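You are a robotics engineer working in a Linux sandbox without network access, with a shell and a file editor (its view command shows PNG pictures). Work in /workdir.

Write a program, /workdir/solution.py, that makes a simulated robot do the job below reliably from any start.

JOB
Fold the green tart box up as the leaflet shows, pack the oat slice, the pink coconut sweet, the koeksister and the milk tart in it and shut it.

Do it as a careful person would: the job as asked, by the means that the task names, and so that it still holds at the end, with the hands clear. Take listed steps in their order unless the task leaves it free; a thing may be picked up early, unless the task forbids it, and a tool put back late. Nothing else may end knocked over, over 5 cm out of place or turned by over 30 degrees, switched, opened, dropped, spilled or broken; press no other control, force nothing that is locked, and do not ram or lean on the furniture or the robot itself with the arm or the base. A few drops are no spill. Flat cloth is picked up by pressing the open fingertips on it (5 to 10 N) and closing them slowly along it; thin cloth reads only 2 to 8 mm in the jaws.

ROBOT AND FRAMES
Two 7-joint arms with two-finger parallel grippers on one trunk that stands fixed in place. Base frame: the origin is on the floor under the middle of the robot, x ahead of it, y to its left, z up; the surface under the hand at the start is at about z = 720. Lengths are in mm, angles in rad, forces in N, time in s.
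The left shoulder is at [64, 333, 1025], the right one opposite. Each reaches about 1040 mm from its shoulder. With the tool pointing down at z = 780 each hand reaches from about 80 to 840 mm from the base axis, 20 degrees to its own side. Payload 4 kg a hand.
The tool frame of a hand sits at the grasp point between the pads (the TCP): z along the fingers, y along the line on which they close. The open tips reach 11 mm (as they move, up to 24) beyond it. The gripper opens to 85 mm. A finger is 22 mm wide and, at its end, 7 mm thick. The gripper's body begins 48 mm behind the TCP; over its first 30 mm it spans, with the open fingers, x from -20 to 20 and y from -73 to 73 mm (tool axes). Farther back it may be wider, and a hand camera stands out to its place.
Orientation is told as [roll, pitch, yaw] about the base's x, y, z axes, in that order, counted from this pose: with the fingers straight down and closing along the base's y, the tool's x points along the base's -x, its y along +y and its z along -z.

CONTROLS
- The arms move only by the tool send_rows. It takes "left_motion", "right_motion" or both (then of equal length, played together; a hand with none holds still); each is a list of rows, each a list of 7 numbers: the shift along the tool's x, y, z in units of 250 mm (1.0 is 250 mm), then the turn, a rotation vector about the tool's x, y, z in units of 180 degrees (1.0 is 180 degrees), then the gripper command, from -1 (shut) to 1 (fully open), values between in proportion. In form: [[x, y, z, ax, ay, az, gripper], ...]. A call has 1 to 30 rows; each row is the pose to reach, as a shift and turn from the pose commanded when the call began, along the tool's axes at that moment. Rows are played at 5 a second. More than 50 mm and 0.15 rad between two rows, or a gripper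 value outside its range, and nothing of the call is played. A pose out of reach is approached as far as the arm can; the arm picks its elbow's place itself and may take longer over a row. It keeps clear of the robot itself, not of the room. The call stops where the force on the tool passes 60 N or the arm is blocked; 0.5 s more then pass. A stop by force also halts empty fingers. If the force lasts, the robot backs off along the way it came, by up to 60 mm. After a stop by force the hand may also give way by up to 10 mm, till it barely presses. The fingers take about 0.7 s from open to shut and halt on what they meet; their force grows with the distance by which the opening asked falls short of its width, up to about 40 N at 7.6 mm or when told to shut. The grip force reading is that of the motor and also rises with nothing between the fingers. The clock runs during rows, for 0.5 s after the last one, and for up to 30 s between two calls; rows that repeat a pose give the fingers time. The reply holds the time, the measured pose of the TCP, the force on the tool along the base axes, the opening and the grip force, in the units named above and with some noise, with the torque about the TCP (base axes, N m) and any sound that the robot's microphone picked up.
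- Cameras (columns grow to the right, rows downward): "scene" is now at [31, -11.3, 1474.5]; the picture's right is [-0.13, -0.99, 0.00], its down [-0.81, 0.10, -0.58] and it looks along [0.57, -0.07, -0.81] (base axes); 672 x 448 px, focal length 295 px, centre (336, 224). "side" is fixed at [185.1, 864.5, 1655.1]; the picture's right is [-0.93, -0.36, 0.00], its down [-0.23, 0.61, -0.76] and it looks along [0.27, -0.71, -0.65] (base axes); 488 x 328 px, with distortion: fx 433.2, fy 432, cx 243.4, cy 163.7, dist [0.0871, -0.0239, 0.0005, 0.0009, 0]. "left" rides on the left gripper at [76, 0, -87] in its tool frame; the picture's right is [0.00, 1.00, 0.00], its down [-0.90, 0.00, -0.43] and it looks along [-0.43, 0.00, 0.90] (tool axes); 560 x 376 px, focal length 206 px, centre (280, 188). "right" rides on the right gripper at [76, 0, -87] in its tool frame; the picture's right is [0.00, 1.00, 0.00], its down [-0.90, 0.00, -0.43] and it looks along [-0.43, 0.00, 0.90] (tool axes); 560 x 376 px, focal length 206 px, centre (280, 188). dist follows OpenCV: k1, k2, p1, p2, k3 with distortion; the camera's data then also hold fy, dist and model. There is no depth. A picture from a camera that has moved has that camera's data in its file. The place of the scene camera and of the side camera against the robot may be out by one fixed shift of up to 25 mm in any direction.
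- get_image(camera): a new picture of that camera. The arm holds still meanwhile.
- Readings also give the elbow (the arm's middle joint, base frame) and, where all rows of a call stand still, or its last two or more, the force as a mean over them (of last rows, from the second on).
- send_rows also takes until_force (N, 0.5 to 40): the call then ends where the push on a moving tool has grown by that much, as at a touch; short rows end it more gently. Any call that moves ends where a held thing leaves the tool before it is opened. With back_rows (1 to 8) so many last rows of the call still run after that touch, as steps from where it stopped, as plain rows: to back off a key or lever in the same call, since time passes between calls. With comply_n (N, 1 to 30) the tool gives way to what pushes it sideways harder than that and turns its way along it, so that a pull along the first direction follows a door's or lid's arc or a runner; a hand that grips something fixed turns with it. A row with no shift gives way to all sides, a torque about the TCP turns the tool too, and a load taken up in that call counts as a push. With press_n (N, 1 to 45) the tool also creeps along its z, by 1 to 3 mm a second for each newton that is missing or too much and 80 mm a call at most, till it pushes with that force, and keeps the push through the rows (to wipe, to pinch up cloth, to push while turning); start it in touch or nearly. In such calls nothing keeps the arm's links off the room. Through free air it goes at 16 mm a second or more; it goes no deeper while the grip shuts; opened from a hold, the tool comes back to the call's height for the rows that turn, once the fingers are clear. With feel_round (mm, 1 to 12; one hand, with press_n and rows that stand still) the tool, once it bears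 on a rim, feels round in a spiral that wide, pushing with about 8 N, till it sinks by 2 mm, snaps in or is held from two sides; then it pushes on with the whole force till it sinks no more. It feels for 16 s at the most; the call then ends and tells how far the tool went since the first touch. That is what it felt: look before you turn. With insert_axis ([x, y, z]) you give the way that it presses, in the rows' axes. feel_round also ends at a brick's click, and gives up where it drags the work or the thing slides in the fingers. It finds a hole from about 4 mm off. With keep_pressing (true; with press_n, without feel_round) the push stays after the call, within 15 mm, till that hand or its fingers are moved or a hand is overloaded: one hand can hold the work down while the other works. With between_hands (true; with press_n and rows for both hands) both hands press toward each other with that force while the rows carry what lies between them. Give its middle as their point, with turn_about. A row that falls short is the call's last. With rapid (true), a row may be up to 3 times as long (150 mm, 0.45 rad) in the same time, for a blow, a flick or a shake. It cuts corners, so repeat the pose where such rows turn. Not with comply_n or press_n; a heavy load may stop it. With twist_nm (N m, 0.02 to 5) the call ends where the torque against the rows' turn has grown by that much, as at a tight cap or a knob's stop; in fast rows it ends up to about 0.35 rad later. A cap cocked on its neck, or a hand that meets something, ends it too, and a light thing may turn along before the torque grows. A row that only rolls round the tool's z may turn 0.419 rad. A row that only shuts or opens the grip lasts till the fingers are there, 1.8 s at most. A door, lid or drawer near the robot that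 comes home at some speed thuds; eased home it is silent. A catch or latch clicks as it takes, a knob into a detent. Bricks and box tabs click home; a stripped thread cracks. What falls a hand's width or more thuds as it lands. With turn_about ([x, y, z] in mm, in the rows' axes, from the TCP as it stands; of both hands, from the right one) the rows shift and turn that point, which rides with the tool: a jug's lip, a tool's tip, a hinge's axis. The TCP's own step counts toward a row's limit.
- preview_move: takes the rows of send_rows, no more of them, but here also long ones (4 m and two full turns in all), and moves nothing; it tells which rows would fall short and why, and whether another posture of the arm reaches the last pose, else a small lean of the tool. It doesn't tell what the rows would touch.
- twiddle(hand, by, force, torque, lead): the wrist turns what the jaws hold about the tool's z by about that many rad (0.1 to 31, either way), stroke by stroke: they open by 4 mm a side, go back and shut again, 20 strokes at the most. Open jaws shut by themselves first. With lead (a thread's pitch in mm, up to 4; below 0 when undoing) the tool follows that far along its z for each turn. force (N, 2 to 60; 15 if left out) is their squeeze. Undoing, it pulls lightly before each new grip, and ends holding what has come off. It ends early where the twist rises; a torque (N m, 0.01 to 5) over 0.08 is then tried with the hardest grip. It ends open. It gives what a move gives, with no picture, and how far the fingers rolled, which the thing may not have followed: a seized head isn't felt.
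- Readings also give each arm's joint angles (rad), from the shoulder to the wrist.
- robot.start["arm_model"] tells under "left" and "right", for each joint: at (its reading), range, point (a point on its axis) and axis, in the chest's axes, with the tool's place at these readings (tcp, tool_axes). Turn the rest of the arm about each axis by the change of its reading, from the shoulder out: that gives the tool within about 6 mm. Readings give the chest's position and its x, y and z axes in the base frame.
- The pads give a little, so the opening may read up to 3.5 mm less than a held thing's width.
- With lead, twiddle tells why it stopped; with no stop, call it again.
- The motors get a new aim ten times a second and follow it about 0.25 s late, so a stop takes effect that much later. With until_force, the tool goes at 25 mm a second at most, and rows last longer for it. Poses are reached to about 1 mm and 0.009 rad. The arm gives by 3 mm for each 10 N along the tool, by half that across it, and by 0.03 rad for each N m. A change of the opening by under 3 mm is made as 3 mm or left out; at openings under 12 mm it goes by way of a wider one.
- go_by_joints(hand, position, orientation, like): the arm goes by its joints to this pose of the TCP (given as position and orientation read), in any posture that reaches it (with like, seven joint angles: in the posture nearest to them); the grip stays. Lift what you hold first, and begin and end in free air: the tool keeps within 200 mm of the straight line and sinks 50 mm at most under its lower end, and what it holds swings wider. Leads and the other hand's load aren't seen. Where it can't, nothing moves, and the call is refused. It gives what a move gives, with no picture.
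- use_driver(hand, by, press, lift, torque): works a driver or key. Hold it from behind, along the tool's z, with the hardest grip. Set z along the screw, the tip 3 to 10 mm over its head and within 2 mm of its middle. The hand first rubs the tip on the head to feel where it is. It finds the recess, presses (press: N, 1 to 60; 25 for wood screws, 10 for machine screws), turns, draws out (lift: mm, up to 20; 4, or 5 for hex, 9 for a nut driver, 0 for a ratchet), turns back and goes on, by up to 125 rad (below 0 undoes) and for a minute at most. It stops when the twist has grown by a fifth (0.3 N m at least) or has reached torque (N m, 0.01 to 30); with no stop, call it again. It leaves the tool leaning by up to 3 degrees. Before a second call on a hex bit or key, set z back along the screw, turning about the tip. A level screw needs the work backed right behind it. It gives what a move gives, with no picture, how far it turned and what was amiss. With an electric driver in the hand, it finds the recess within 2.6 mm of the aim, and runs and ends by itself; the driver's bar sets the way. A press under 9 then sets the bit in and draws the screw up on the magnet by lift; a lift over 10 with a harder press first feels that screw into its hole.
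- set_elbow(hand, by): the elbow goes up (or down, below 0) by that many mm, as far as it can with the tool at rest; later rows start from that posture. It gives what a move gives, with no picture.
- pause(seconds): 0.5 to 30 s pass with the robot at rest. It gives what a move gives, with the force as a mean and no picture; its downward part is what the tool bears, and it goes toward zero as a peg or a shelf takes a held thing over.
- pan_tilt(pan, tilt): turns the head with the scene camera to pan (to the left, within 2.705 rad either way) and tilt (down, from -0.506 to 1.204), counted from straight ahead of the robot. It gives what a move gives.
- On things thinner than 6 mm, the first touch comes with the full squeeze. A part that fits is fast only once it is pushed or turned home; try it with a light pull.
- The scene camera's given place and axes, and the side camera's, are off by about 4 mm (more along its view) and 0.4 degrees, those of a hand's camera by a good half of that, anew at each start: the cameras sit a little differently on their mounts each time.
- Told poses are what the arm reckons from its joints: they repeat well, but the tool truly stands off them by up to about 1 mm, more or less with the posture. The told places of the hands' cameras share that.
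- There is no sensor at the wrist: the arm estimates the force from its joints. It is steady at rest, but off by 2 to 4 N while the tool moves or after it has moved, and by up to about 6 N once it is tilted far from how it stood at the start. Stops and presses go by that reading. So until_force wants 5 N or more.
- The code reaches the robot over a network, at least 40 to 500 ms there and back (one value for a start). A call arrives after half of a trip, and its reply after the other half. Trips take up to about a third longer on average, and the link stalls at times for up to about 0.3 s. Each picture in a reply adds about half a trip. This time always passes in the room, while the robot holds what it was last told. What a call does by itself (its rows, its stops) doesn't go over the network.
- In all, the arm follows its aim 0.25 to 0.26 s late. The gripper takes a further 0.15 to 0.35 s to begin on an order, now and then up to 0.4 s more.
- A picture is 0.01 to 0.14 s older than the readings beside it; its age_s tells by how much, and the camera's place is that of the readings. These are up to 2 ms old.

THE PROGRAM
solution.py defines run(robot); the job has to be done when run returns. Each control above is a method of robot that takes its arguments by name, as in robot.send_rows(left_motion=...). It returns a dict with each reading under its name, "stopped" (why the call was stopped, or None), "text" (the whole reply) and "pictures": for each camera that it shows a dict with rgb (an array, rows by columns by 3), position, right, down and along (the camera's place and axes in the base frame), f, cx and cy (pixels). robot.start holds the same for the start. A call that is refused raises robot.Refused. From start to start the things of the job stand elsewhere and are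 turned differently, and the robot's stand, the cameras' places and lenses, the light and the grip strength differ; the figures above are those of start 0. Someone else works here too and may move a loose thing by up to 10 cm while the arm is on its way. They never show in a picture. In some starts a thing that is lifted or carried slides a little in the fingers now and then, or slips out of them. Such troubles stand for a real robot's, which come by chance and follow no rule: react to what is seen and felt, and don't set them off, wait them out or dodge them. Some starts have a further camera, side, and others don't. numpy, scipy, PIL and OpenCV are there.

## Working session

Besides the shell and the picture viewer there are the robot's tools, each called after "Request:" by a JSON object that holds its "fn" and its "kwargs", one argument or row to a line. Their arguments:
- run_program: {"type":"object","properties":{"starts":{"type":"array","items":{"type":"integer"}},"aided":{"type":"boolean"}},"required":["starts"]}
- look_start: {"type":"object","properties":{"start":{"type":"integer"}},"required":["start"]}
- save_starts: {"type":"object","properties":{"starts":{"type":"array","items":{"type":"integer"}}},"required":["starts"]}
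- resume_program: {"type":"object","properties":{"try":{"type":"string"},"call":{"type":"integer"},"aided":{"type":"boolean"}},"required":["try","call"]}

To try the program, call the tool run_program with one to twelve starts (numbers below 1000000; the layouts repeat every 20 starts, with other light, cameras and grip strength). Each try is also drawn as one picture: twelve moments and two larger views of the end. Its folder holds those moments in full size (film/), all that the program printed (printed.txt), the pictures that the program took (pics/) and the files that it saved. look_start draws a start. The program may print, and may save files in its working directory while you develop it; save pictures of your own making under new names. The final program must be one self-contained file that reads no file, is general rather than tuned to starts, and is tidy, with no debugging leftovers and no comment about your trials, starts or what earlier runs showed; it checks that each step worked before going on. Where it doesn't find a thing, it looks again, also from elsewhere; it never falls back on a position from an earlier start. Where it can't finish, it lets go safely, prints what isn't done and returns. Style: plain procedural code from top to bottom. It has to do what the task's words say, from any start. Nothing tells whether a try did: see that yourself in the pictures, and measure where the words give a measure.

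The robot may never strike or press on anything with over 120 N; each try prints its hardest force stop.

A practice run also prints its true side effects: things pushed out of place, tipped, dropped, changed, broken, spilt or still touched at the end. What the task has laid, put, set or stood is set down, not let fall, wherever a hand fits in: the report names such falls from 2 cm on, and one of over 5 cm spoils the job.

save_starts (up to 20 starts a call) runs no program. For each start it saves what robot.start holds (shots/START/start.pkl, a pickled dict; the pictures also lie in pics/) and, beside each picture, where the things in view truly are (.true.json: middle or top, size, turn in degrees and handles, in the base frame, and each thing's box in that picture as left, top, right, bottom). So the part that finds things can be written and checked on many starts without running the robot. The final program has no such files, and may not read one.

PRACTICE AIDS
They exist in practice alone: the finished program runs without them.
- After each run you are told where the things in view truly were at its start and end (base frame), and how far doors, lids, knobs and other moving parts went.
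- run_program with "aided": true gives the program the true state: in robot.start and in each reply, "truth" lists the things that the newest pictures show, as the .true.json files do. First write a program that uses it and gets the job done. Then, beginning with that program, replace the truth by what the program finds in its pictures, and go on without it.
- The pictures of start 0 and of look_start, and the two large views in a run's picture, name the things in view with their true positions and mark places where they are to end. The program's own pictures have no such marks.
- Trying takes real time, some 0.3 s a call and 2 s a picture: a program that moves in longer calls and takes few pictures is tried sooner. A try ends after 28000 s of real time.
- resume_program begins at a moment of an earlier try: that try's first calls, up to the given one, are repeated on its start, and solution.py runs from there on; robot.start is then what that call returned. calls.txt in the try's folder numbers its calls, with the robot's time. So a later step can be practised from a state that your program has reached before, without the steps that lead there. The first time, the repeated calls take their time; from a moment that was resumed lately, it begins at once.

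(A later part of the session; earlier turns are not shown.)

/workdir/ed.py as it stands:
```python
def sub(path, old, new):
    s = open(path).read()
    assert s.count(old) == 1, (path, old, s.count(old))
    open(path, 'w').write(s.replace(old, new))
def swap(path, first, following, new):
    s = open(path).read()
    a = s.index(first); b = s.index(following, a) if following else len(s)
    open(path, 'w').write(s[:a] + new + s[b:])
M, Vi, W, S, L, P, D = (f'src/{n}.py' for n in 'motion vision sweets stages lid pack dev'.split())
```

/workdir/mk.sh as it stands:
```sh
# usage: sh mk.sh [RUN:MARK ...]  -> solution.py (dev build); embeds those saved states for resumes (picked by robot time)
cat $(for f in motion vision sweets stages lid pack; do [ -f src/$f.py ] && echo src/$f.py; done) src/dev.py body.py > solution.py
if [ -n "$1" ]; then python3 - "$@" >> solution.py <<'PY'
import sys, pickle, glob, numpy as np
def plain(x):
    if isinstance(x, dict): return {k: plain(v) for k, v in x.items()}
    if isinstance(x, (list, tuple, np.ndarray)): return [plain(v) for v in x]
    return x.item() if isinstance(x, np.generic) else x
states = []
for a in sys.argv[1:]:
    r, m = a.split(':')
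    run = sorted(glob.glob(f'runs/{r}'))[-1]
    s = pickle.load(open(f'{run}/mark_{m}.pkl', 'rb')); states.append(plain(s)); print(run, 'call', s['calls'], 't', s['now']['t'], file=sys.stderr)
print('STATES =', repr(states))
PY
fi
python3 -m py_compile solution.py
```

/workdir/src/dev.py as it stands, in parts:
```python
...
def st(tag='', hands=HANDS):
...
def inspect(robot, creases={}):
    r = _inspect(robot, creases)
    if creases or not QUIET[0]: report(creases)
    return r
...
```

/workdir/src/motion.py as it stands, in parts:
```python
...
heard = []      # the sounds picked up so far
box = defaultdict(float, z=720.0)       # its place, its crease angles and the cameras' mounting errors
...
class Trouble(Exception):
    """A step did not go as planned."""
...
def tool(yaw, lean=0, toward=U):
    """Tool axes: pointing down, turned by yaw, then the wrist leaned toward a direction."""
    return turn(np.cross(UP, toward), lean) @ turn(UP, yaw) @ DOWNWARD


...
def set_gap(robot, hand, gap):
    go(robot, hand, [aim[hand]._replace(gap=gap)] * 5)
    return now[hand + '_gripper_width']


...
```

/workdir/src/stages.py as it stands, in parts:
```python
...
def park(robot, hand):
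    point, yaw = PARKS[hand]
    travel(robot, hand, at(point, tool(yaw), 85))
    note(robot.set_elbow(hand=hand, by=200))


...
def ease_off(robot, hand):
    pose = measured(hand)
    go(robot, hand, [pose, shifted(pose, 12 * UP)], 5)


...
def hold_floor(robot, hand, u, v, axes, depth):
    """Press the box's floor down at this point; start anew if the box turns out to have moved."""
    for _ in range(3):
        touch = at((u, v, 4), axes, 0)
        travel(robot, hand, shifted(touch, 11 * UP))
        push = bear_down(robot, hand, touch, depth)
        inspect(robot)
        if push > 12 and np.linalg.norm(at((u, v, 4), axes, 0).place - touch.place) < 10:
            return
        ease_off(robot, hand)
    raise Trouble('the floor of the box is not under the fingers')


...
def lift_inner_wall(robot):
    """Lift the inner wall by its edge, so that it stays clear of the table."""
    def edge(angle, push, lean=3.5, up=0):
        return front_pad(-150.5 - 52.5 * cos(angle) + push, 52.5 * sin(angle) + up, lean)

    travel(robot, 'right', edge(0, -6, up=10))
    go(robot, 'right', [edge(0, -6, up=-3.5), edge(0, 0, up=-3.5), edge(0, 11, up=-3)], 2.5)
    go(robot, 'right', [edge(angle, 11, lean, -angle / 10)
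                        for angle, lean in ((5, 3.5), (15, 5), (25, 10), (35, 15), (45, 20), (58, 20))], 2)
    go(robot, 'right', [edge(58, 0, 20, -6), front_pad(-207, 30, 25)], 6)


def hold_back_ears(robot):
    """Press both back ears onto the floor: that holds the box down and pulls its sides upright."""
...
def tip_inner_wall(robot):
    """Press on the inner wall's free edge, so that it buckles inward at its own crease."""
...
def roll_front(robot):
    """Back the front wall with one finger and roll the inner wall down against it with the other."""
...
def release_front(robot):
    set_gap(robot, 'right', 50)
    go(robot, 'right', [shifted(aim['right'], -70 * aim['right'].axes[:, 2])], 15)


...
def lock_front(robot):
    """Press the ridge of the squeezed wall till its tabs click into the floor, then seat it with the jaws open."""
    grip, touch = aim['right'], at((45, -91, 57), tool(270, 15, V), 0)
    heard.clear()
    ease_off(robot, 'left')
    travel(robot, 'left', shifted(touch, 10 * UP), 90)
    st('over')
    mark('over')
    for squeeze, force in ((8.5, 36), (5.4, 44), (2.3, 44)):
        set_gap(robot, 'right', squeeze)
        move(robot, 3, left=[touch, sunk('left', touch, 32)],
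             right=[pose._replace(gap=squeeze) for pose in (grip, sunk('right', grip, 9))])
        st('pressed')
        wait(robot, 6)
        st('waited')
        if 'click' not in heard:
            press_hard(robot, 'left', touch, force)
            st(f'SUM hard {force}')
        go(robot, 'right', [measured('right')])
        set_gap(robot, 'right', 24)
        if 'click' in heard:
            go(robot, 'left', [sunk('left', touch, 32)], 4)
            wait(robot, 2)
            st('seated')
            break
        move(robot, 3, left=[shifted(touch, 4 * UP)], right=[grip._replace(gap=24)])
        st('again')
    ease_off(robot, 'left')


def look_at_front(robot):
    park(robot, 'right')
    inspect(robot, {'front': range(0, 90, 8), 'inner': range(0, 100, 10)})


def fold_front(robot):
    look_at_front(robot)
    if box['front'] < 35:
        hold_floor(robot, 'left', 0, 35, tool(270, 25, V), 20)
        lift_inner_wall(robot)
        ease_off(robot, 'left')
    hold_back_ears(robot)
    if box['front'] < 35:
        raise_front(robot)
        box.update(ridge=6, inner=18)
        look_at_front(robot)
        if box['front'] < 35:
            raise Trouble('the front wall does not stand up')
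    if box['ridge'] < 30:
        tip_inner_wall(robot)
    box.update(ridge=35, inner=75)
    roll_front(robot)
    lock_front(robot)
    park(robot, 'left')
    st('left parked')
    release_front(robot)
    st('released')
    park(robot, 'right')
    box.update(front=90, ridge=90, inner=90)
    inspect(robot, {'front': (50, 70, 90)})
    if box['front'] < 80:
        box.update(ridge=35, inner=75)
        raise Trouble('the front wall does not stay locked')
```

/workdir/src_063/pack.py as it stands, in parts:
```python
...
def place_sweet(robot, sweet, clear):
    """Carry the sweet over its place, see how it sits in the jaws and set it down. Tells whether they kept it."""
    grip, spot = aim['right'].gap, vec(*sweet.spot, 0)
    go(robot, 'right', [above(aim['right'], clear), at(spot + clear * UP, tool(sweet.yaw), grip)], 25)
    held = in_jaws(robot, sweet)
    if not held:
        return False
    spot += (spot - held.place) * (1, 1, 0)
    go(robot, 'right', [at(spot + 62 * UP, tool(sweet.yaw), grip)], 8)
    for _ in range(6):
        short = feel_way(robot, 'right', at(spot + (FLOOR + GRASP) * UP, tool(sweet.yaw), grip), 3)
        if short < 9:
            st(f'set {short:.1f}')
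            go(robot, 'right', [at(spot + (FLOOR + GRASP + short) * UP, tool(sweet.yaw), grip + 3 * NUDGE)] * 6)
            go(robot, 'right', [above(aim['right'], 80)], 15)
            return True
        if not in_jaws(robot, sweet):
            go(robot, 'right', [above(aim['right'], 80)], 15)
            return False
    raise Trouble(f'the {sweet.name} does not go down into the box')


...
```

Request:
{"fn": "resume_program", "kwargs": {
  "try": "063_start3",
  "call": 145,
  "aided": true
}}

```text
start 3: the program ran to its end; ended at 577 s after 93 calls; force stops 0; side effects: none; picture: runs/065_start3/film.png
truly, at the start (base frame, mm): green tart box middle [600.0, -29.0, 721.0], turned 0.0 degrees; oat slice middle [565.0, -355.0, 739.0], turned -98.0 degrees; green tart box inside top [600.0, -27.0, 723.0], turned 0.0 degrees; pink coconut sweet middle [499.0, -352.0, 740.0], turned -86.0 degrees; koeksister middle [629.0, -359.0, 740.0], turned -89.0 degrees; milk tart middle [699.0, -363.0, 740.0], turned -93.0 degrees; green tart box left side middle [483.0, -29.0, 721.0], turned to 0.0 degrees (shut 90.0, open 0.0); green tart box left back ear middle [483.0, 93.0, 721.0], turned to 0.0 degrees (shut 90.0, open 0.0); green tart box left front ear middle [483.0, -151.0, 721.0], turned to -0.0 degrees (shut 90.0, open 0.0); green tart box left lid wing middle [493.0, 214.0, 721.0], turned to 0.0 degrees (shut 90.0, open 0.0); green tart box back wall middle [600.0, 94.0, 721.0], turned to -0.0 degrees (shut 90.0, open 0.0); cake board middle [601.0, -357.0, 725.0], turned -93.0 degrees; green tart box front wall middle [600.0, -151.0, 721.0], turned to -0.0 degrees (shut 90.0, open 0.0); green tart box wall top middle [600.0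, -180.0, 721.0], turned to -0.0 degrees (shut 90.0, open 0.0); green tart box lid middle [600.0, 211.0, 721.0], turned to 0.0 degrees (shut 90.0, open 0.0); right curtain middle [257.0, -535.0, 1430.0], slid to 480.9 (shut 0.0, open 566.0)
truly, at the end (base frame, mm): green tart box middle [603.0, -24.0, 722.0], turned 0.0 degrees; oat slice middle [565.0, -355.0, 739.0], turned -98.0 degrees; green tart box inside top [603.0, -22.0, 723.0], turned 0.0 degrees; pink coconut sweet middle [499.0, -352.0, 740.0], turned -86.0 degrees; koeksister middle [629.0, -359.0, 740.0], turned -89.0 degrees; milk tart middle [699.0, -363.0, 740.0], turned -93.0 degrees; green tart box wall top middle [603.0, -118.0, 774.0], turned to 70.0 degrees (shut 90.0, open 0.0); green tart box front wall middle [603.0, -121.0, 747.0], turned to 89.6 degrees (shut 90.0, open 0.0); green tart box inner wall middle [603.0, -113.0, 750.0], turned to 106.0 degrees (shut 90.0, open 0.0); green tart box right front ear middle [665.0, -117.0, 746.0], turned to 89.6 degrees (shut 90.0, open 0.0); green tart box left front ear middle [542.0, -118.0, 746.0], turned to 89.6 degrees (shut 90.0, open 0.0); cake board middle [601.0, -357.0, 725.0], turned -93.0 degrees; green tart box right side middle [694.0, -24.0, 747.0], turned to 91.4 degrees (shut 90.0, open 0.0); green tart box left side middle [512.0, -25.0, 747.0], turned to 91.6 degrees (shut 90.0, open 0.0); green tart box lid middle [602.0, 215.0, 721.0], turned to 0.0 degrees (shut 90.0, open 0.0); green tart box lid flap middle [601.0, 328.0, 721.0], turned to 0.0 degrees (shut 90.0, open 0.0)
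truly, parts that move: green tart box left side turns from 90 (shut) to 0 (open) degrees: 0 at the start, 0 to 92.1 on the way, 91.6 at the end; green tart box left back ear turns from 90 (shut) to 0 (open) degrees: 0 at the start, 0 to 114.2 on the way, 89.8 at the end; green tart box left front ear turns from 90 (shut) to 0 (open) degrees: -0 at the start, -0 to 90 on the way, 89.6 at the end; green tart box left lid wing turns from 90 (shut) to 0 (open) degrees: 0 at the start, 0 to 0 on the way, 0 at the end; green tart box back wall turns from 90 (shut) to 0 (open) degrees: -0 at the start, -0 to 0.4 on the way, -0 at the end; green tart box front wall turns from 90 (shut) to 0 (open) degrees: -0 at the start, -0 to 90.5 on the way, 89.6 at the end; green tart box wall top turns from 90 (shut) to 0 (open) degrees: -0 at the start, -0 to 101 on the way, 70 at the end; green tart box lid turns from 90 (shut) to 0 (open) degrees: 0 at the start, 0 to 0 on the way, 0 at the end
Setback: the inner wall does not roll down.
The box is folded, packed and shut.
```

```bash
cd /workdir && cut -c1-150 runs/065_start3/log.txt
```

```text
#150 seen n377 604.0,-29.4,0.0 (603,-28,0) fw -4(0) iw 10(-0)
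#156 seen n260 604.5,-30.4,-0.4 (603,-28,0)
#177 seen n324 604.9,-29.4,-0.1 (605,-27,0) fw 54(nan) iw 9(5)
#182 tipped | l -2,77,38 F2,0,18 w87.2 | r 0,-86,61 F-1,3,4 fw=33 iw=15 ls=92 rs=92 wt=101 B605,-27,0
#191 rolled | l -2,77,38 F2,-0,18 w87.2 | r -34,-87,21 F1,8,8 w19.6 fw=89 iw=74 ls=92 rs=92 wt=89 B604,-27,0
#194 rolled | l -2,77,38 F2,-1,17 w87.2 | r -35,-88,20 F0,7,6 w18.8 fw=89 iw=80 ls=92 rs=92 wt=85 B604,-28,0
#197 rolled | l -2,77,37 F2,-1,17 w87.2 | r -35,-89,20 F-1,7,8 w17.6 fw=89 iw=86 ls=92 rs=92 wt=81 B605,-28,0
Setback: the inner wall does not roll down.
#198 at trouble | l -2,77,37 F2,-0,17 w87.2 | r -35,-81,39 F-1,2,2 w36.0 fw=89 iw=49 ls=92 rs=92 wt=81 B605,-28,0
#215 seen n259 604.2,-24.5,0.2 (603,-23,0) fw 53(52) iw 54(49)
#227 rolled | l -2,78,38 F0,-0,17 w87.6 | r -35,-91,19 F-1,4,7 w12.0 fw=90 iw=106 ls=92 rs=92 wt=70 B603,-23,0
#229 unlocked | l -3,79,50 F-1,-1,-2 w84.8 | r -36,-92,19 F-1,0,2 w24.0 fw=90 iw=106 ls=92 rs=91 wt=70 B603,-24,0
#231 left parked | r -35,-92,19 F-1,0,2 w24.0 fw=90 iw=106 ls=92 rs=91 wt=70 B603,-24,0
#233 released | r -50,-94,88 F0,0,1 w50.0 fw=90 iw=106 ls=92 rs=91 wt=70 B603,-24,0
#238 seen n375 603.5,-25.1,0.3 (603,-24,0) fw 88(90)
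== s6 #238 t577
The box is folded, packed and shut.
```

```bash
cd /workdir && python3 - <<'E'
from ed import *
sub(S, '''    for _ in range(3):
        go(robot, 'right', arc + [jaws''', '''    for _ in range(6):
        go(robot, 'right', arc + [jaws''')
sub(S, "    heard.clear()\n", "")
sub(S, '''            st('seated')
            break
''', '''            st('seated')
            ease_off(robot, 'left')
            return
''')
sub(S, '''        st('again')
    ease_off(robot, 'left')
''', '''        st('again')
    set_gap(robot, 'right', 50)
    raise Trouble('the tabs of the front wall do not click home')
''')
swap(S, "def look_at_front", None, '''def look_at_front(robot):
    park(robot, 'right')
    inspect(robot, {'front': range(0, 91, 9), 'inner': range(0, 101, 10)})


def fold_front(robot):
    look_at_front(robot)
    if box['front'] < 35:
        hold_floor(robot, 'left', 0, 35, tool(270, 25, V), 20)
        lift_inner_wall(robot)
        ease_off(robot, 'left')
    hold_back_ears(robot)
    if box['front'] < 35:
        raise_front(robot)
        box.update(ridge=6, inner=18)
        look_at_front(robot)
        if box['front'] < 35:
            raise Trouble('the front wall does not stand up')
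    if box['ridge'] < 30:
        tip_inner_wall(robot)
    box.update(ridge=45, inner=65)
    roll_front(robot)
    lock_front(robot)
    park(robot, 'left')
    release_front(robot)
    park(robot, 'right')
    box.update(front=90, ridge=90, inner=90)
    inspect(robot, {'front': (50, 70, 90)})
    if box['front'] < 80:
        box.update(ridge=45, inner=65)
        raise Trouble('the front wall does not stay locked')
''')
E
cat > body.py <<'E'
LAST = 6
_go = go
VERB = [False]
def go(robot, hand, poses, step=40):
    if not VERB[0]: return _go(robot, hand, poses, step)
    for p in poses:
        _go(robot, hand, [p], step); st('', ('right',))
_lift, _raise = lift_inner_wall, raise_front
def lift_inner_wall(robot):
    VERB[0] = True; _lift(robot); VERB[0] = False
def raise_front(robot):
    st('held'); VERB[0] = True; _raise(robot); VERB[0] = False
    raise SystemExit
E
sh mk.sh 063_start3:s5 063_start2:s5
```

```text
runs/063_start3 call 145 t 360.6
runs/063_start2 call 123 t 313.8
```

Request:
{"fn": "resume_program", "kwargs": {
  "try": "063_start3",
  "call": 145,
  "aided": true
}}

```text
start 3: the program ran to its end; ended at 436 s after 46 calls; force stops 0; side effects: tart box right back ear is still touched; tart box left back ear is still touched; picture: runs/066_start3/film.png
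truly, at the start (base frame, mm): green tart box middle [600.0, -29.0, 721.0], turned 0.0 degrees; oat slice middle [565.0, -355.0, 739.0], turned -98.0 degrees; green tart box inside top [600.0, -27.0, 723.0], turned 0.0 degrees; pink coconut sweet middle [499.0, -352.0, 740.0], turned -86.0 degrees; koeksister middle [629.0, -359.0, 740.0], turned -89.0 degrees; milk tart middle [699.0, -363.0, 740.0], turned -93.0 degrees; green tart box left side middle [483.0, -29.0, 721.0], turned to 0.0 degrees (shut 90.0, open 0.0); green tart box left back ear middle [483.0, 93.0, 721.0], turned to 0.0 degrees (shut 90.0, open 0.0); green tart box left front ear middle [483.0, -151.0, 721.0], turned to -0.0 degrees (shut 90.0, open 0.0); green tart box left lid wing middle [493.0, 214.0, 721.0], turned to 0.0 degrees (shut 90.0, open 0.0); green tart box back wall middle [600.0, 94.0, 721.0], turned to -0.0 degrees (shut 90.0, open 0.0); cake board middle [601.0, -357.0, 725.0], turned -93.0 degrees; green tart box front wall middle [600.0, -151.0, 721.0], turned to -0.0 degrees (shut 90.0, open 0.0); green tart box wall top middle [600.0, -180.0, 721.0], turned to -0.0 degrees (shut 90.0, open 0.0); green tart box lid middle [600.0, 211.0, 721.0], turned to 0.0 degrees (shut 90.0, open 0.0); right curtain middle [257.0, -535.0, 1430.0], slid to 480.9 (shut 0.0, open 566.0)
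truly, at the end (base frame, mm): green tart box middle [605.0, -27.0, 721.0], turned 0.0 degrees; oat slice middle [565.0, -355.0, 739.0], turned -98.0 degrees; green tart box inside top [605.0, -25.0, 723.0], turned 0.0 degrees; pink coconut sweet middle [499.0, -352.0, 740.0], turned -86.0 degrees; koeksister middle [629.0, -359.0, 740.0], turned -89.0 degrees; milk tart middle [699.0, -363.0, 740.0], turned -93.0 degrees; green tart box back wall middle [605.0, 96.0, 721.0], turned to 0.0 degrees (shut 90.0, open 0.0); green tart box left back ear middle [541.0, 57.0, 746.0], turned to 109.1 degrees (shut 90.0, open 0.0); green tart box right back ear middle [669.0, 57.0, 746.0], turned to 110.0 degrees (shut 90.0, open 0.0); green tart box inner wall middle [605.0, -167.0, 791.0], turned to 4.5 degrees (shut 90.0, open 0.0); green tart box wall top middle [605.0, -157.0, 764.0], turned to 15.8 degrees (shut 90.0, open 0.0); green tart box left side middle [514.0, -27.0, 747.0], turned to 92.0 degrees (shut 90.0, open 0.0); green tart box right side middle [696.0, -27.0, 747.0], turned to 92.0 degrees (shut 90.0, open 0.0); green tart box front wall middle [605.0, -140.0, 741.0], turned to 50.7 degrees (shut 90.0, open 0.0); green tart box left front ear middle [544.0, -120.0, 746.0], turned to 90.0 degrees (shut 90.0, open 0.0); green tart box right front ear middle [666.0, -120.0, 746.0], turned to 90.0 degrees (shut 90.0, open 0.0)
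truly, parts that move: green tart box left side turns from 90 (shut) to 0 (open) degrees: 0 at the start, 0 to 92.1 on the way, 92 at the end; green tart box left back ear turns from 90 (shut) to 0 (open) degrees: 0 at the start, 0 to 109.6 on the way, 109.1 at the end; green tart box left front ear turns from 90 (shut) to 0 (open) degrees: -0 at the start, -0 to 90 on the way, 90 at the end; green tart box left lid wing turns from 90 (shut) to 0 (open) degrees: 0 at the start, 0 to 0 on the way, 0 at the end; green tart box back wall turns from 90 (shut) to 0 (open) degrees: -0 at the start, -0 to 1.3 on the way, 0 at the end; green tart box front wall turns from 90 (shut) to 0 (open) degrees: -0 at the start, -0 to 90.5 on the way, 50.7 at the end; green tart box wall top turns from 90 (shut) to 0 (open) degrees: -0 at the start, -0 to 36.3 on the way, 15.8 at the end; green tart box lid turns from 90 (shut) to 0 (open) degrees: 0 at the start, 0 to 0 on the way, -0 at the end
```

```bash
cd /workdir && cut -c1-110 runs/066_start3/log.txt | sed 's/ls=92 rs=92//'
```

```text
#150 seen n377 604.0,-29.4,0.0 (603,-28,0) fw -4(0) iw 10(-0)
#156 seen n261 604.5,-30.3,-0.5 (603,-28,0)
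#157  fw=0 iw=-0 ls=82 rs=81 wt=-0 B603,-28,0
#158  | r -0,-189,161 F-0,2,2 w85.2 fw=0 iw=-0 ls=82 rs=81 wt=-0 B603,-28,0
#159  | r 0,-178,142 F-0,1,1 w85.2 fw=0 iw=-0 ls=82 rs=81 wt=-0 B603,-28,0
#160  | r 0,-167,124 F0,1,1 w85.2 fw=0 iw=-0 ls=82 rs=81 wt=-0 B603,-28,0
#161  | r -1,-167,12 F-0,1,2 w85.2 fw=0 iw=-0 ls=82 rs=81 wt=-0 B603,-28,0
#162  | r -0,-167,3 F-1,-0,8 w85.6 fw=0 iw=-0 ls=82 rs=81 wt=-0 B603,-28,0
#163  | r 1,-164,3 F-2,-3,9 w85.6 fw=0 iw=-0 ls=82 rs=81 wt=-0 B603,-28,0
#164  | r 2,-158,2 F-0,-7,8 w85.6 fw=0 iw=-0 ls=82 rs=81 wt=-0 B603,-28,0
#165  | r 2,-158,6 F1,-9,2 w85.6 fw=2 iw=1 ls=82 rs=81 wt=1 B603,-28,0
#166  | r 2,-157,15 F0,-8,2 w85.6 fw=3 iw=3 ls=82 rs=81 wt=4 B603,-28,0
#167  | r 1,-155,27 F-1,-9,2 w85.6 fw=4 iw=7 ls=82 rs=81 wt=7 B603,-28,0
#168  | r 2,-153,38 F-2,-11,4 w85.6 fw=4 iw=12 ls=82 rs=81 wt=12 B604,-28,0
#169  | r 2,-146,49 F-3,-9,6 w85.6 fw=-0 iw=16 ls=82 rs=81 wt=26 B604,-27,0
#170  | r 1,-130,53 F-0,-2,2 w85.2 fw=8 iw=15 ls=82 rs=81 wt=36 B604,-27,0
#171  | r -0,-139,52 F0,1,1 w85.2 fw=11 iw=10 ls=82 rs=81 wt=26 B604,-27,0
#172  | r -1,-169,47 F-0,1,1 w85.2 fw=-0 iw=4 ls=82 rs=81 wt=15 B604,-27,0
#177 held | l -2,78,39 F0,-0,20 w87.6 | r -0,-169,47 F-1,2,2 w85.2 fw=-0 iw=4  wt=15 B605,-27,0
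#178  | r 0,-169,35 F-1,1,2 w85.2 fw=-0 iw=4  wt=15 B605,-27,0
#179  | r -0,-155,27 F-2,2,2 w85.2 fw=-0 iw=4  wt=15 B605,-27,0
#180  | r -0,-144,36 F-1,-1,1 w85.2 fw=2 iw=8  wt=23 B605,-27,0
#181  | r -0,-136,45 F-1,-1,2 w85.2 fw=5 iw=10  wt=28 B605,-27,0
#182  | r -0,-128,64 F-1,-0,0 w85.2 fw=12 iw=11 ls=92 rs=91 wt=30 B605,-27,0
#183  | r -0,-116,79 F-2,-1,1 w85.2 fw=27 iw=11 ls=91 rs=91 wt=30 B605,-27,0
#184  | r -0,-110,84 F-0,-0,-1 w60.8 fw=46 iw=9  wt=26 B605,-27,0
#185  | r 0,-98,85 F-3,-1,1 w41.2 fw=62 iw=8  wt=25 B605,-27,0
#186  | r 1,-78,86 F-1,-0,3 w40.8 fw=76 iw=8  wt=25 B605,-27,0
#187  | r 0,-57,81 F-1,-3,3 w41.6 fw=90 iw=10  wt=31 B605,-27,0
#189  | r 0,-92,88 F-2,2,1 w40.8 fw=70 iw=5  wt=18 B605,-27,0
#190  | r -0,-132,77 F-0,2,1 w40.4 fw=51 iw=4  wt=16 B605,-27,0
#191  | r 0,-157,123 F-1,1,1 w40.4 fw=51 iw=4  wt=16 B605,-27,0
```

```bash
cd /workdir && python3 - <<'E'
from ed import *
sub(S, '''    go(robot, 'right', [edge(angle, 11, lean, -angle / 10)
                        for angle, lean in ((5, 3.5), (15, 5), (25, 10), (35, 15), (45, 20), (58, 20))], 2)
''', '''    go(robot, 'right', [edge(angle, push, lean, -angle / 10) for angle, push, lean in
                        ((5, 11, 3.5), (15, 14, 5), (25, 19, 10), (35, 19, 15), (45, 15, 20), (58, 11, 20))], 2)
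''')
E
sed -i 's/    st(.held.); VERB\[0\] = True; _raise(robot); VERB\[0\] = False/    st("held"); _raise(robot); st("raised")/; /raise SystemExit/d' body.py; sh mk.sh 063_start3:s5 063_start2:s5
```

```text
runs/063_start3 call 145 t 360.6
runs/063_start2 call 123 t 313.8
```

Request:
{"fn": "resume_program", "kwargs": {
  "try": "063_start3",
  "call": 145,
  "aided": true
}}

```text
start 3: the program ran to its end; ended at 524 s after 78 calls; force stops 0; side effects: none; picture: runs/067_start3/film.png
truly, at the start (base frame, mm): green tart box middle [600.0, -29.0, 721.0], turned 0.0 degrees; oat slice middle [565.0, -355.0, 739.0], turned -98.0 degrees; green tart box inside top [600.0, -27.0, 723.0], turned 0.0 degrees; pink coconut sweet middle [499.0, -352.0, 740.0], turned -86.0 degrees; koeksister middle [629.0, -359.0, 740.0], turned -89.0 degrees; milk tart middle [699.0, -363.0, 740.0], turned -93.0 degrees; green tart box left side middle [483.0, -29.0, 721.0], turned to 0.0 degrees (shut 90.0, open 0.0); green tart box left back ear middle [483.0, 93.0, 721.0], turned to 0.0 degrees (shut 90.0, open 0.0); green tart box left front ear middle [483.0, -151.0, 721.0], turned to -0.0 degrees (shut 90.0, open 0.0); green tart box left lid wing middle [493.0, 214.0, 721.0], turned to 0.0 degrees (shut 90.0, open 0.0); green tart box back wall middle [600.0, 94.0, 721.0], turned to -0.0 degrees (shut 90.0, open 0.0); cake board middle [601.0, -357.0, 725.0], turned -93.0 degrees; green tart box front wall middle [600.0, -151.0, 721.0], turned to -0.0 degrees (shut 90.0, open 0.0); green tart box wall top middle [600.0, -180.0, 721.0], turned to -0.0 degrees (shut 90.0, open 0.0); green tart box lid middle [600.0, 211.0, 721.0], turned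 to 0.0 degrees (shut 90.0, open 0.0); right curtain middle [257.0, -535.0, 1430.0], slid to 480.9 (shut 0.0, open 566.0)
truly, at the end (base frame, mm): green tart box middle [603.0, -30.0, 722.0], turned 0.0 degrees; oat slice middle [565.0, -355.0, 739.0], turned -98.0 degrees; green tart box inside top [603.0, -28.0, 723.0], turned 0.0 degrees; pink coconut sweet middle [499.0, -352.0, 740.0], turned -86.0 degrees; koeksister middle [629.0, -359.0, 740.0], turned -89.0 degrees; milk tart middle [699.0, -363.0, 740.0], turned -93.0 degrees; green tart box wall top middle [603.0, -124.0, 773.0], turned to 89.2 degrees (shut 90.0, open 0.0); green tart box front wall middle [603.0, -127.0, 747.0], turned to 89.4 degrees (shut 90.0, open 0.0); green tart box inner wall middle [603.0, -120.0, 747.0], turned to 90.0 degrees (shut 90.0, open 0.0); green tart box right front ear middle [666.0, -123.0, 747.0], turned to 89.6 degrees (shut 90.0, open 0.0); green tart box left front ear middle [541.0, -124.0, 747.0], turned to 89.6 degrees (shut 90.0, open 0.0); cake board middle [601.0, -357.0, 725.0], turned -93.0 degrees; green tart box right side middle [695.0, -30.0, 747.0], turned to 89.2 degrees (shut 90.0, open 0.0); green tart box left side middle [511.0, -30.0, 747.0], turned to 89.2 degrees (shut 90.0, open 0.0); green tart box lid middle [602.0, 209.0, 721.0], turned to 0.1 degrees (shut 90.0, open 0.0); green tart box lid flap middle [602.0, 322.0, 721.0], turned to 0.0 degrees (shut 90.0, open 0.0)
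truly, parts that move: green tart box left side turns from 90 (shut) to 0 (open) degrees: 0 at the start, 0 to 92.1 on the way, 89.2 at the end; green tart box left back ear turns from 90 (shut) to 0 (open) degrees: 0 at the start, 0 to 109.5 on the way, 89.6 at the end; green tart box left front ear turns from 90 (shut) to 0 (open) degrees: -0 at the start, -0 to 90.2 on the way, 89.6 at the end; green tart box left lid wing turns from 90 (shut) to 0 (open) degrees: 0 at the start, 0 to 0 on the way, 0 at the end; green tart box back wall turns from 90 (shut) to 0 (open) degrees: -0 at the start, -0.1 to 0.1 on the way, -0.1 at the end; green tart box front wall turns from 90 (shut) to 0 (open) degrees: -0 at the start, -0 to 90.7 on the way, 89.4 at the end; green tart box wall top turns from 90 (shut) to 0 (open) degrees: -0 at the start, -0 to 90.5 on the way, 89.2 at the end; green tart box lid turns from 90 (shut) to 0 (open) degrees: 0 at the start, 0 to 0.1 on the way, 0.1 at the end
The box is folded, packed and shut.
```

```bash
cd /workdir && tail -n +9 runs/067_start3/log.txt | cut -c1-130 | sed 's/ls=92 rs=92//'
```

```text
#163  | r 1,-164,2 F-2,-3,8 w85.6 fw=0 iw=-0 ls=82 rs=81 wt=-0 B603,-28,0
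#164  | r 1,-158,2 F-1,-8,7 w85.6 fw=0 iw=-0 ls=82 rs=81 wt=-0 B603,-28,0
#165  | r 1,-158,6 F1,-7,2 w85.6 fw=2 iw=1 ls=82 rs=81 wt=1 B603,-28,0
#166  | r 1,-157,15 F-0,-11,2 w85.6 fw=2 iw=5 ls=82 rs=81 wt=5 B603,-28,0
#167  | r 2,-153,28 F-2,-16,4 w85.6 fw=-0 iw=13 ls=82 rs=81 wt=12 B603,-27,0
#168  | r 2,-148,40 F-1,-16,8 w85.6 fw=-0 iw=21 ls=82 rs=81 wt=15 B604,-27,0
#169  | r 2,-143,49 F-4,-10,7 w85.6 fw=-0 iw=33 ls=82 rs=81 wt=13 B604,-26,0
#170  | r 1,-132,52 F-1,-2,1 w85.2 fw=12 iw=31 ls=82 rs=81 wt=13 B604,-26,0
#171  | r -1,-139,52 F-0,1,-0 w85.2 fw=14 iw=24 ls=82 rs=81 wt=8 B604,-26,0
#172  | r -0,-169,47 F-1,2,2 w85.2 fw=-0 iw=13 ls=82 rs=81 wt=0 B604,-26,0
#177 held | l -2,78,39 F0,-0,20 w87.6 | r -0,-168,47 F-0,2,2 w85.2 fw=-0 iw=13  wt=0 B604,-26,0
#182 raised | l -2,78,38 F1,-1,18 w87.6 | r -0,-157,123 F-1,1,1 w40.0 fw=51 iw=14  wt=1 B604,-25,0
#187 seen n357 604.9,-28.0,0.1 (604,-25,0) fw 53(nan) iw 6(14)
#190 buckled | l -2,76,38 F1,-1,18 w87.6 | r -0,-153,71 F-3,-3,8 fw=20 iw=51  wt=13 B604,-25,0
#193 tipped | l -2,76,38 F1,-1,18 w87.6 | r 0,-88,59 F1,0,4 fw=44 iw=108  wt=10 B604,-25,0
#202 rolled | l -2,76,38 F1,-2,17 w87.6 | r -35,-91,16 F1,6,3 w10.4 fw=90 iw=122  wt=55 B604,-26,0
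#205 over | l 47,-89,71 F4,0,2 | r -36,-94,15 F-3,0,2 w10.4 fw=90 iw=121  wt=56 B604,-29,0
== over #205 t487
  ! #207 heard: click, click / stopped in row 16 (right hand): the held thing left the tool
#208 pressed | l 47,-87,53 F3,4,30 | r -39,-95,8 F1,-1,3 w9.6 fw=90 iw=99 ls=89 rs=89 wt=81 B603,-30,0
#209 waited | l 47,-87,53 F3,3,29 | r -39,-95,8 F1,-1,3 w9.6 fw=90 iw=97 ls=89 rs=89 wt=83 B603,-30,0
#213 seated | l 46,-87,52 F3,3,28 | r -39,-94,9 F1,1,0 w24.0 fw=90 iw=90 ls=89 rs=89 wt=90 B603,-30,0
#223 seen n353 603.8,-31.0,0.2 (603,-30,0) fw 88(89)
== s6 #223 t523
The box is folded, packed and shut.
```

```bash
cd /workdir && python3 - <<'E'
from ed import *
sub(S, "box.update(ridge=6, inner=18)", "box.update(ridge=2, inner=16)")
E
: > body.py; sh mk.sh; nproc
```

```text
2
```

Request:
{"fn": "run_program", "kwargs": {
  "starts": [3,11,12,13,14,15,16,18,19,20],
  "aided": true
}}

```text
start 3: the program ran to its end; ended at 939 s after 380 calls; force stops 0; side effects: none; picture: runs/068_start3/film.png
truly, at the start (base frame, mm): green tart box middle [600.0, -29.0, 721.0], turned 0.0 degrees; oat slice middle [565.0, -355.0, 739.0], turned -98.0 degrees; green tart box inside top [600.0, -27.0, 723.0], turned 0.0 degrees; pink coconut sweet middle [499.0, -352.0, 740.0], turned -86.0 degrees; koeksister middle [629.0, -359.0, 740.0], turned -89.0 degrees; milk tart middle [699.0, -363.0, 740.0], turned -93.0 degrees; green tart box left side middle [483.0, -29.0, 721.0], turned to 0.0 degrees (shut 90.0, open 0.0); green tart box left back ear middle [483.0, 93.0, 721.0], turned to 0.0 degrees (shut 90.0, open 0.0); green tart box left front ear middle [483.0, -151.0, 721.0], turned to -0.0 degrees (shut 90.0, open 0.0); green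 tart box left lid wing middle [493.0, 214.0, 721.0], turned to 0.0 degrees (shut 90.0, open 0.0); green tart box back wall middle [600.0, 94.0, 721.0], turned to -0.0 degrees (shut 90.0, open 0.0); cake board middle [601.0, -357.0, 725.0], turned -93.0 degrees; green tart box front wall middle [600.0, -151.0, 721.0], turned to -0.0 degrees (shut 90.0, open 0.0); green tart box wall top middle [600.0, -180.0, 721.0], turned to -0.0 degrees (shut 90.0, open 0.0); green tart box lid middle [600.0, 211.0, 721.0], turned to 0.0 degrees (shut 90.0, open 0.0); right curtain middle [257.0, -535.0, 1430.0], slid to 480.9 (shut 0.0, open 566.0)
truly, at the end (base frame, mm): green tart box middle [598.0, -35.0, 721.0], turned 0.0 degrees; oat slice middle [627.0, -75.0, 732.0], turned -90.0 degrees; green tart box inside top [598.0, -34.0, 723.0], turned 0.0 degrees; pink coconut sweet middle [567.0, 15.0, 733.0], turned -90.0 degrees; koeksister middle [565.0, -61.0, 733.0], turned -90.0 degrees; milk tart middle [620.0, 2.0, 733.0], turned -4.0 degrees; green tart box wall top middle [598.0, -129.0, 773.0], turned to 88.8 degrees (shut 90.0, open 0.0); green tart box front wall middle [598.0, -132.0, 747.0], turned to 89.4 degrees (shut 90.0, open 0.0); green tart box lid flap middle [598.0, -121.0, 752.0], turned to 87.3 degrees (shut 90.0, open 0.0); green tart box inner wall middle [598.0, -125.0, 748.0], turned to 90.4 degrees (shut 90.0, open 0.0); green tart box right front ear middle [661.0, -129.0, 747.0], turned to 89.6 degrees (shut 90.0, open 0.0); green tart box left front ear middle [536.0, -129.0, 747.0], turned to 89.6 degrees (shut 90.0, open 0.0); cake board middle [601.0, -357.0, 725.0], turned -93.0 degrees; green tart box lid middle [599.0, -28.0, 773.0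], turned to 92.3 degrees (shut 90.0, open 0.0); green tart box right lid wing middle [685.0, -32.0, 753.0], turned to 90.6 degrees (shut 90.0, open 0.0); green tart box left lid wing middle [512.0, -31.0, 753.0], turned to 90.7 degrees (shut 90.0, open 0.0)
truly, parts that move: green tart box left side turns from 90 (shut) to 0 (open) degrees: 0 at the start, 0 to 139.5 on the way, 90.9 at the end; green tart box left back ear turns from 90 (shut) to 0 (open) degrees: 0 at the start, -10.1 to 150.3 on the way, 89.5 at the end; green tart box left front ear turns from 90 (shut) to 0 (open) degrees: -0 at the start, -10.1 to 149.9 on the way, 89.6 at the end; green tart box left lid wing turns from 90 (shut) to 0 (open) degrees: 0 at the start, 0 to 153.1 on the way, 90.7 at the end; green tart box back wall turns from 90 (shut) to 0 (open) degrees: -0 at the start, -0.2 to 90.5 on the way, 87.5 at the end; green tart box front wall turns from 90 (shut) to 0 (open) degrees: -0 at the start, -0 to 90.7 on the way, 89.4 at the end; green tart box wall top turns from 90 (shut) to 0 (open) degrees: -0 at the start, -0 to 93.6 on the way, 88.8 at the end; green tart box lid turns from 90 (shut) to 0 (open) degrees: 0 at the start, 0 to 92.3 on the way, 92.3 at the end
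#355 SUM shifted {'y': np.float64(-22.19799579008543)} l=14 lf=66 llw=91 rlw=91 B599,-30,0
The box is folded, packed and shut.

start 11: the program ran to its end; ended at 981 s after 378 calls; force stops 0; side effects: none; picture: runs/068_start11/film.png
truly, at the start (base frame, mm): green tart box middle [600.0, -29.0, 721.0], turned 0.0 degrees; oat slice middle [556.0, -364.0, 739.0], turned -94.0 degrees; green tart box inside top [600.0, -27.0, 723.0], turned 0.0 degrees; pink coconut sweet middle [490.0, -365.0, 740.0], turned -82.0 degrees; koeksister middle [620.0, -362.0, 740.0], turned -85.0 degrees; milk tart middle [690.0, -361.0, 740.0], turned -89.0 degrees; cake board middle [592.0, -363.0, 725.0], turned -89.0 degrees; green tart box left side middle [483.0, -29.0, 721.0], turned to 0.0 degrees (shut 90.0, open 0.0); green tart box left back ear middle [483.0, 93.0, 721.0], turned to 0.0 degrees (shut 90.0, open 0.0); green tart box left front ear middle [483.0, -151.0, 721.0], turned to -0.0 degrees (shut 90.0, open 0.0); green tart box back wall middle [600.0, 94.0, 721.0], turned to -0.0 degrees (shut 90.0, open 0.0); green tart box left lid wing middle [493.0, 214.0, 721.0], turned to 0.0 degrees (shut 90.0, open 0.0); green tart box front wall middle [600.0, -151.0, 721.0], turned to -0.0 degrees (shut 90.0, open 0.0); green tart box inner wall middle [600.0, -208.0, 721.0], turned to 0.0 degrees (shut 90.0, open 0.0); green tart box wall top middle [600.0, -180.0, 721.0], turned to -0.0 degrees (shut 90.0, open 0.0); green tart box lid middle [600.0, 211.0, 721.0], turned to 0.0 degrees (shut 90.0, open 0.0)
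truly, at the end (base frame, mm): green tart box middle [600.0, -32.0, 721.0], turned 0.0 degrees; oat slice middle [628.0, -71.0, 732.0], turned -89.0 degrees; green tart box inside top [600.0, -30.0, 723.0], turned 0.0 degrees; pink coconut sweet middle [566.0, 18.0, 733.0], turned -89.0 degrees; koeksister middle [566.0, -56.0, 733.0], turned -89.0 degrees; milk tart middle [621.0, 6.0, 733.0], turned 2.0 degrees; green tart box wall top middle [601.0, -125.0, 773.0], turned to 85.3 degrees (shut 90.0, open 0.0); green tart box front wall middle [601.0, -128.0, 747.0], turned to 89.5 degrees (shut 90.0, open 0.0); green tart box lid flap middle [601.0, -117.0, 751.0], turned to 87.9 degrees (shut 90.0, open 0.0); green tart box inner wall middle [601.0, -121.0, 748.0], turned to 93.9 degrees (shut 90.0, open 0.0); green tart box right front ear middle [664.0, -125.0, 747.0], turned to 89.6 degrees (shut 90.0, open 0.0); green tart box left front ear middle [539.0, -125.0, 747.0], turned to 89.6 degrees (shut 90.0, open 0.0); cake board middle [592.0, -363.0, 725.0], turned -89.0 degrees; green tart box lid middle [600.0, -25.0, 772.0], turned to 91.9 degrees (shut 90.0, open 0.0); green tart box left lid wing middle [514.0, -29.0, 752.0], turned to 92.3 degrees (shut 90.0, open 0.0); green tart box right lid wing middle [687.0, -28.0, 752.0], turned to 91.5 degrees (shut 90.0, open 0.0)
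truly, parts that move: green tart box left side turns from 90 (shut) to 0 (open) degrees: 0 at the start, 0 to 138.6 on the way, 90.4 at the end; green tart box left back ear turns from 90 (shut) to 0 (open) degrees: 0 at the start, -8.3 to 150.3 on the way, 89.5 at the end; green tart box left front ear turns from 90 (shut) to 0 (open) degrees: -0 at the start, -8.3 to 150.9 on the way, 89.6 at the end; green tart box back wall turns from 90 (shut) to 0 (open) degrees: -0 at the start, -0 to 90.5 on the way, 88.1 at the end; green tart box left lid wing turns from 90 (shut) to 0 (open) degrees: 0 at the start, 0 to 155.5 on the way, 92.3 at the end; green tart box front wall turns from 90 (shut) to 0 (open) degrees: -0 at the start, -0 to 90.7 on the way, 89.5 at the end; green tart box inner wall turns from 90 (shut) to 0 (open) degrees: 0 at the start, 0 to 131.7 on the way, 93.9 at the end; green tart box wall top turns from 90 (shut) to 0 (open) degrees: -0 at the start, -0.1 to 90.7 on the way, 85.3 at the end
The box is folded, packed and shut.

start 12: the program ran to its end; ended at 946 s after 378 calls; force stops 0; side effects: none; picture: runs/068_start12/film.png
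truly, at the start (base frame, mm): green tart box middle [600.0, -29.0, 721.0], turned 0.0 degrees; oat slice middle [566.0, -357.0, 739.0], turned -94.0 degrees; green tart box inside top [600.0, -27.0, 723.0], turned 0.0 degrees; pink coconut sweet middle [500.0, -359.0, 740.0], turned -82.0 degrees; koeksister middle [629.0, -356.0, 740.0], turned -85.0 degrees; milk tart middle [699.0, -354.0, 740.0], turned -89.0 degrees; cake board middle [602.0, -357.0, 725.0], turned -89.0 degrees; green tart box left back ear middle [483.0, 93.0, 721.0], turned to 0.0 degrees (shut 90.0, open 0.0); green tart box left side middle [483.0, -29.0, 721.0], turned to 0.0 degrees (shut 90.0, open 0.0); green tart box left lid wing middle [493.0, 214.0, 721.0], turned to 0.0 degrees (shut 90.0, open 0.0); green tart box left front ear middle [483.0, -151.0, 721.0], turned to -0.0 degrees (shut 90.0, open 0.0); green tart box back wall middle [600.0, 93.0, 721.0], turned to -0.0 degrees (shut 90.0, open 0.0); green tart box inner wall middle [600.0, -208.0, 721.0], turned to 0.0 degrees (shut 90.0, open 0.0); green tart box wall top middle [600.0, -180.0, 721.0], turned to -0.0 degrees (shut 90.0, open 0.0); green tart box lid middle [600.0, 210.0, 721.0], turned to 0.0 degrees (shut 90.0, open 0.0); green tart box front wall middle [600.0, -151.0, 721.0], turned to -0.0 degrees (shut 90.0, open 0.0)
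truly, at the end (base frame, mm): green tart box middle [598.0, -34.0, 721.0], turned 0.0 degrees; oat slice middle [628.0, -73.0, 732.0], turned -90.0 degrees; green tart box inside top [598.0, -33.0, 723.0], turned 0.0 degrees; pink coconut sweet middle [567.0, 17.0, 733.0], turned -90.0 degrees; koeksister middle [566.0, -58.0, 733.0], turned -90.0 degrees; milk tart middle [620.0, 3.0, 733.0], turned 1.0 degrees; green tart box wall top middle [598.0, -128.0, 773.0], turned to 85.0 degrees (shut 90.0, open 0.0); green tart box front wall middle [598.0, -131.0, 747.0], turned to 89.5 degrees (shut 90.0, open 0.0); green tart box lid flap middle [598.0, -120.0, 752.0], turned to 87.4 degrees (shut 90.0, open 0.0); green tart box inner wall middle [598.0, -124.0, 748.0], turned to 94.1 degrees (shut 90.0, open 0.0); green tart box right front ear middle [661.0, -128.0, 747.0], turned to 89.6 degrees (shut 90.0, open 0.0); green tart box left front ear middle [536.0, -128.0, 747.0], turned to 89.6 degrees (shut 90.0, open 0.0); cake board middle [602.0, -357.0, 725.0], turned -89.0 degrees; green tart box lid middle [598.0, -27.0, 773.0], turned to 92.3 degrees (shut 90.0, open 0.0); green tart box right lid wing middle [685.0, -31.0, 753.0], turned to 91.0 degrees (shut 90.0, open 0.0); green tart box left lid wing middle [511.0, -31.0, 753.0], turned to 90.5 degrees (shut 90.0, open 0.0)
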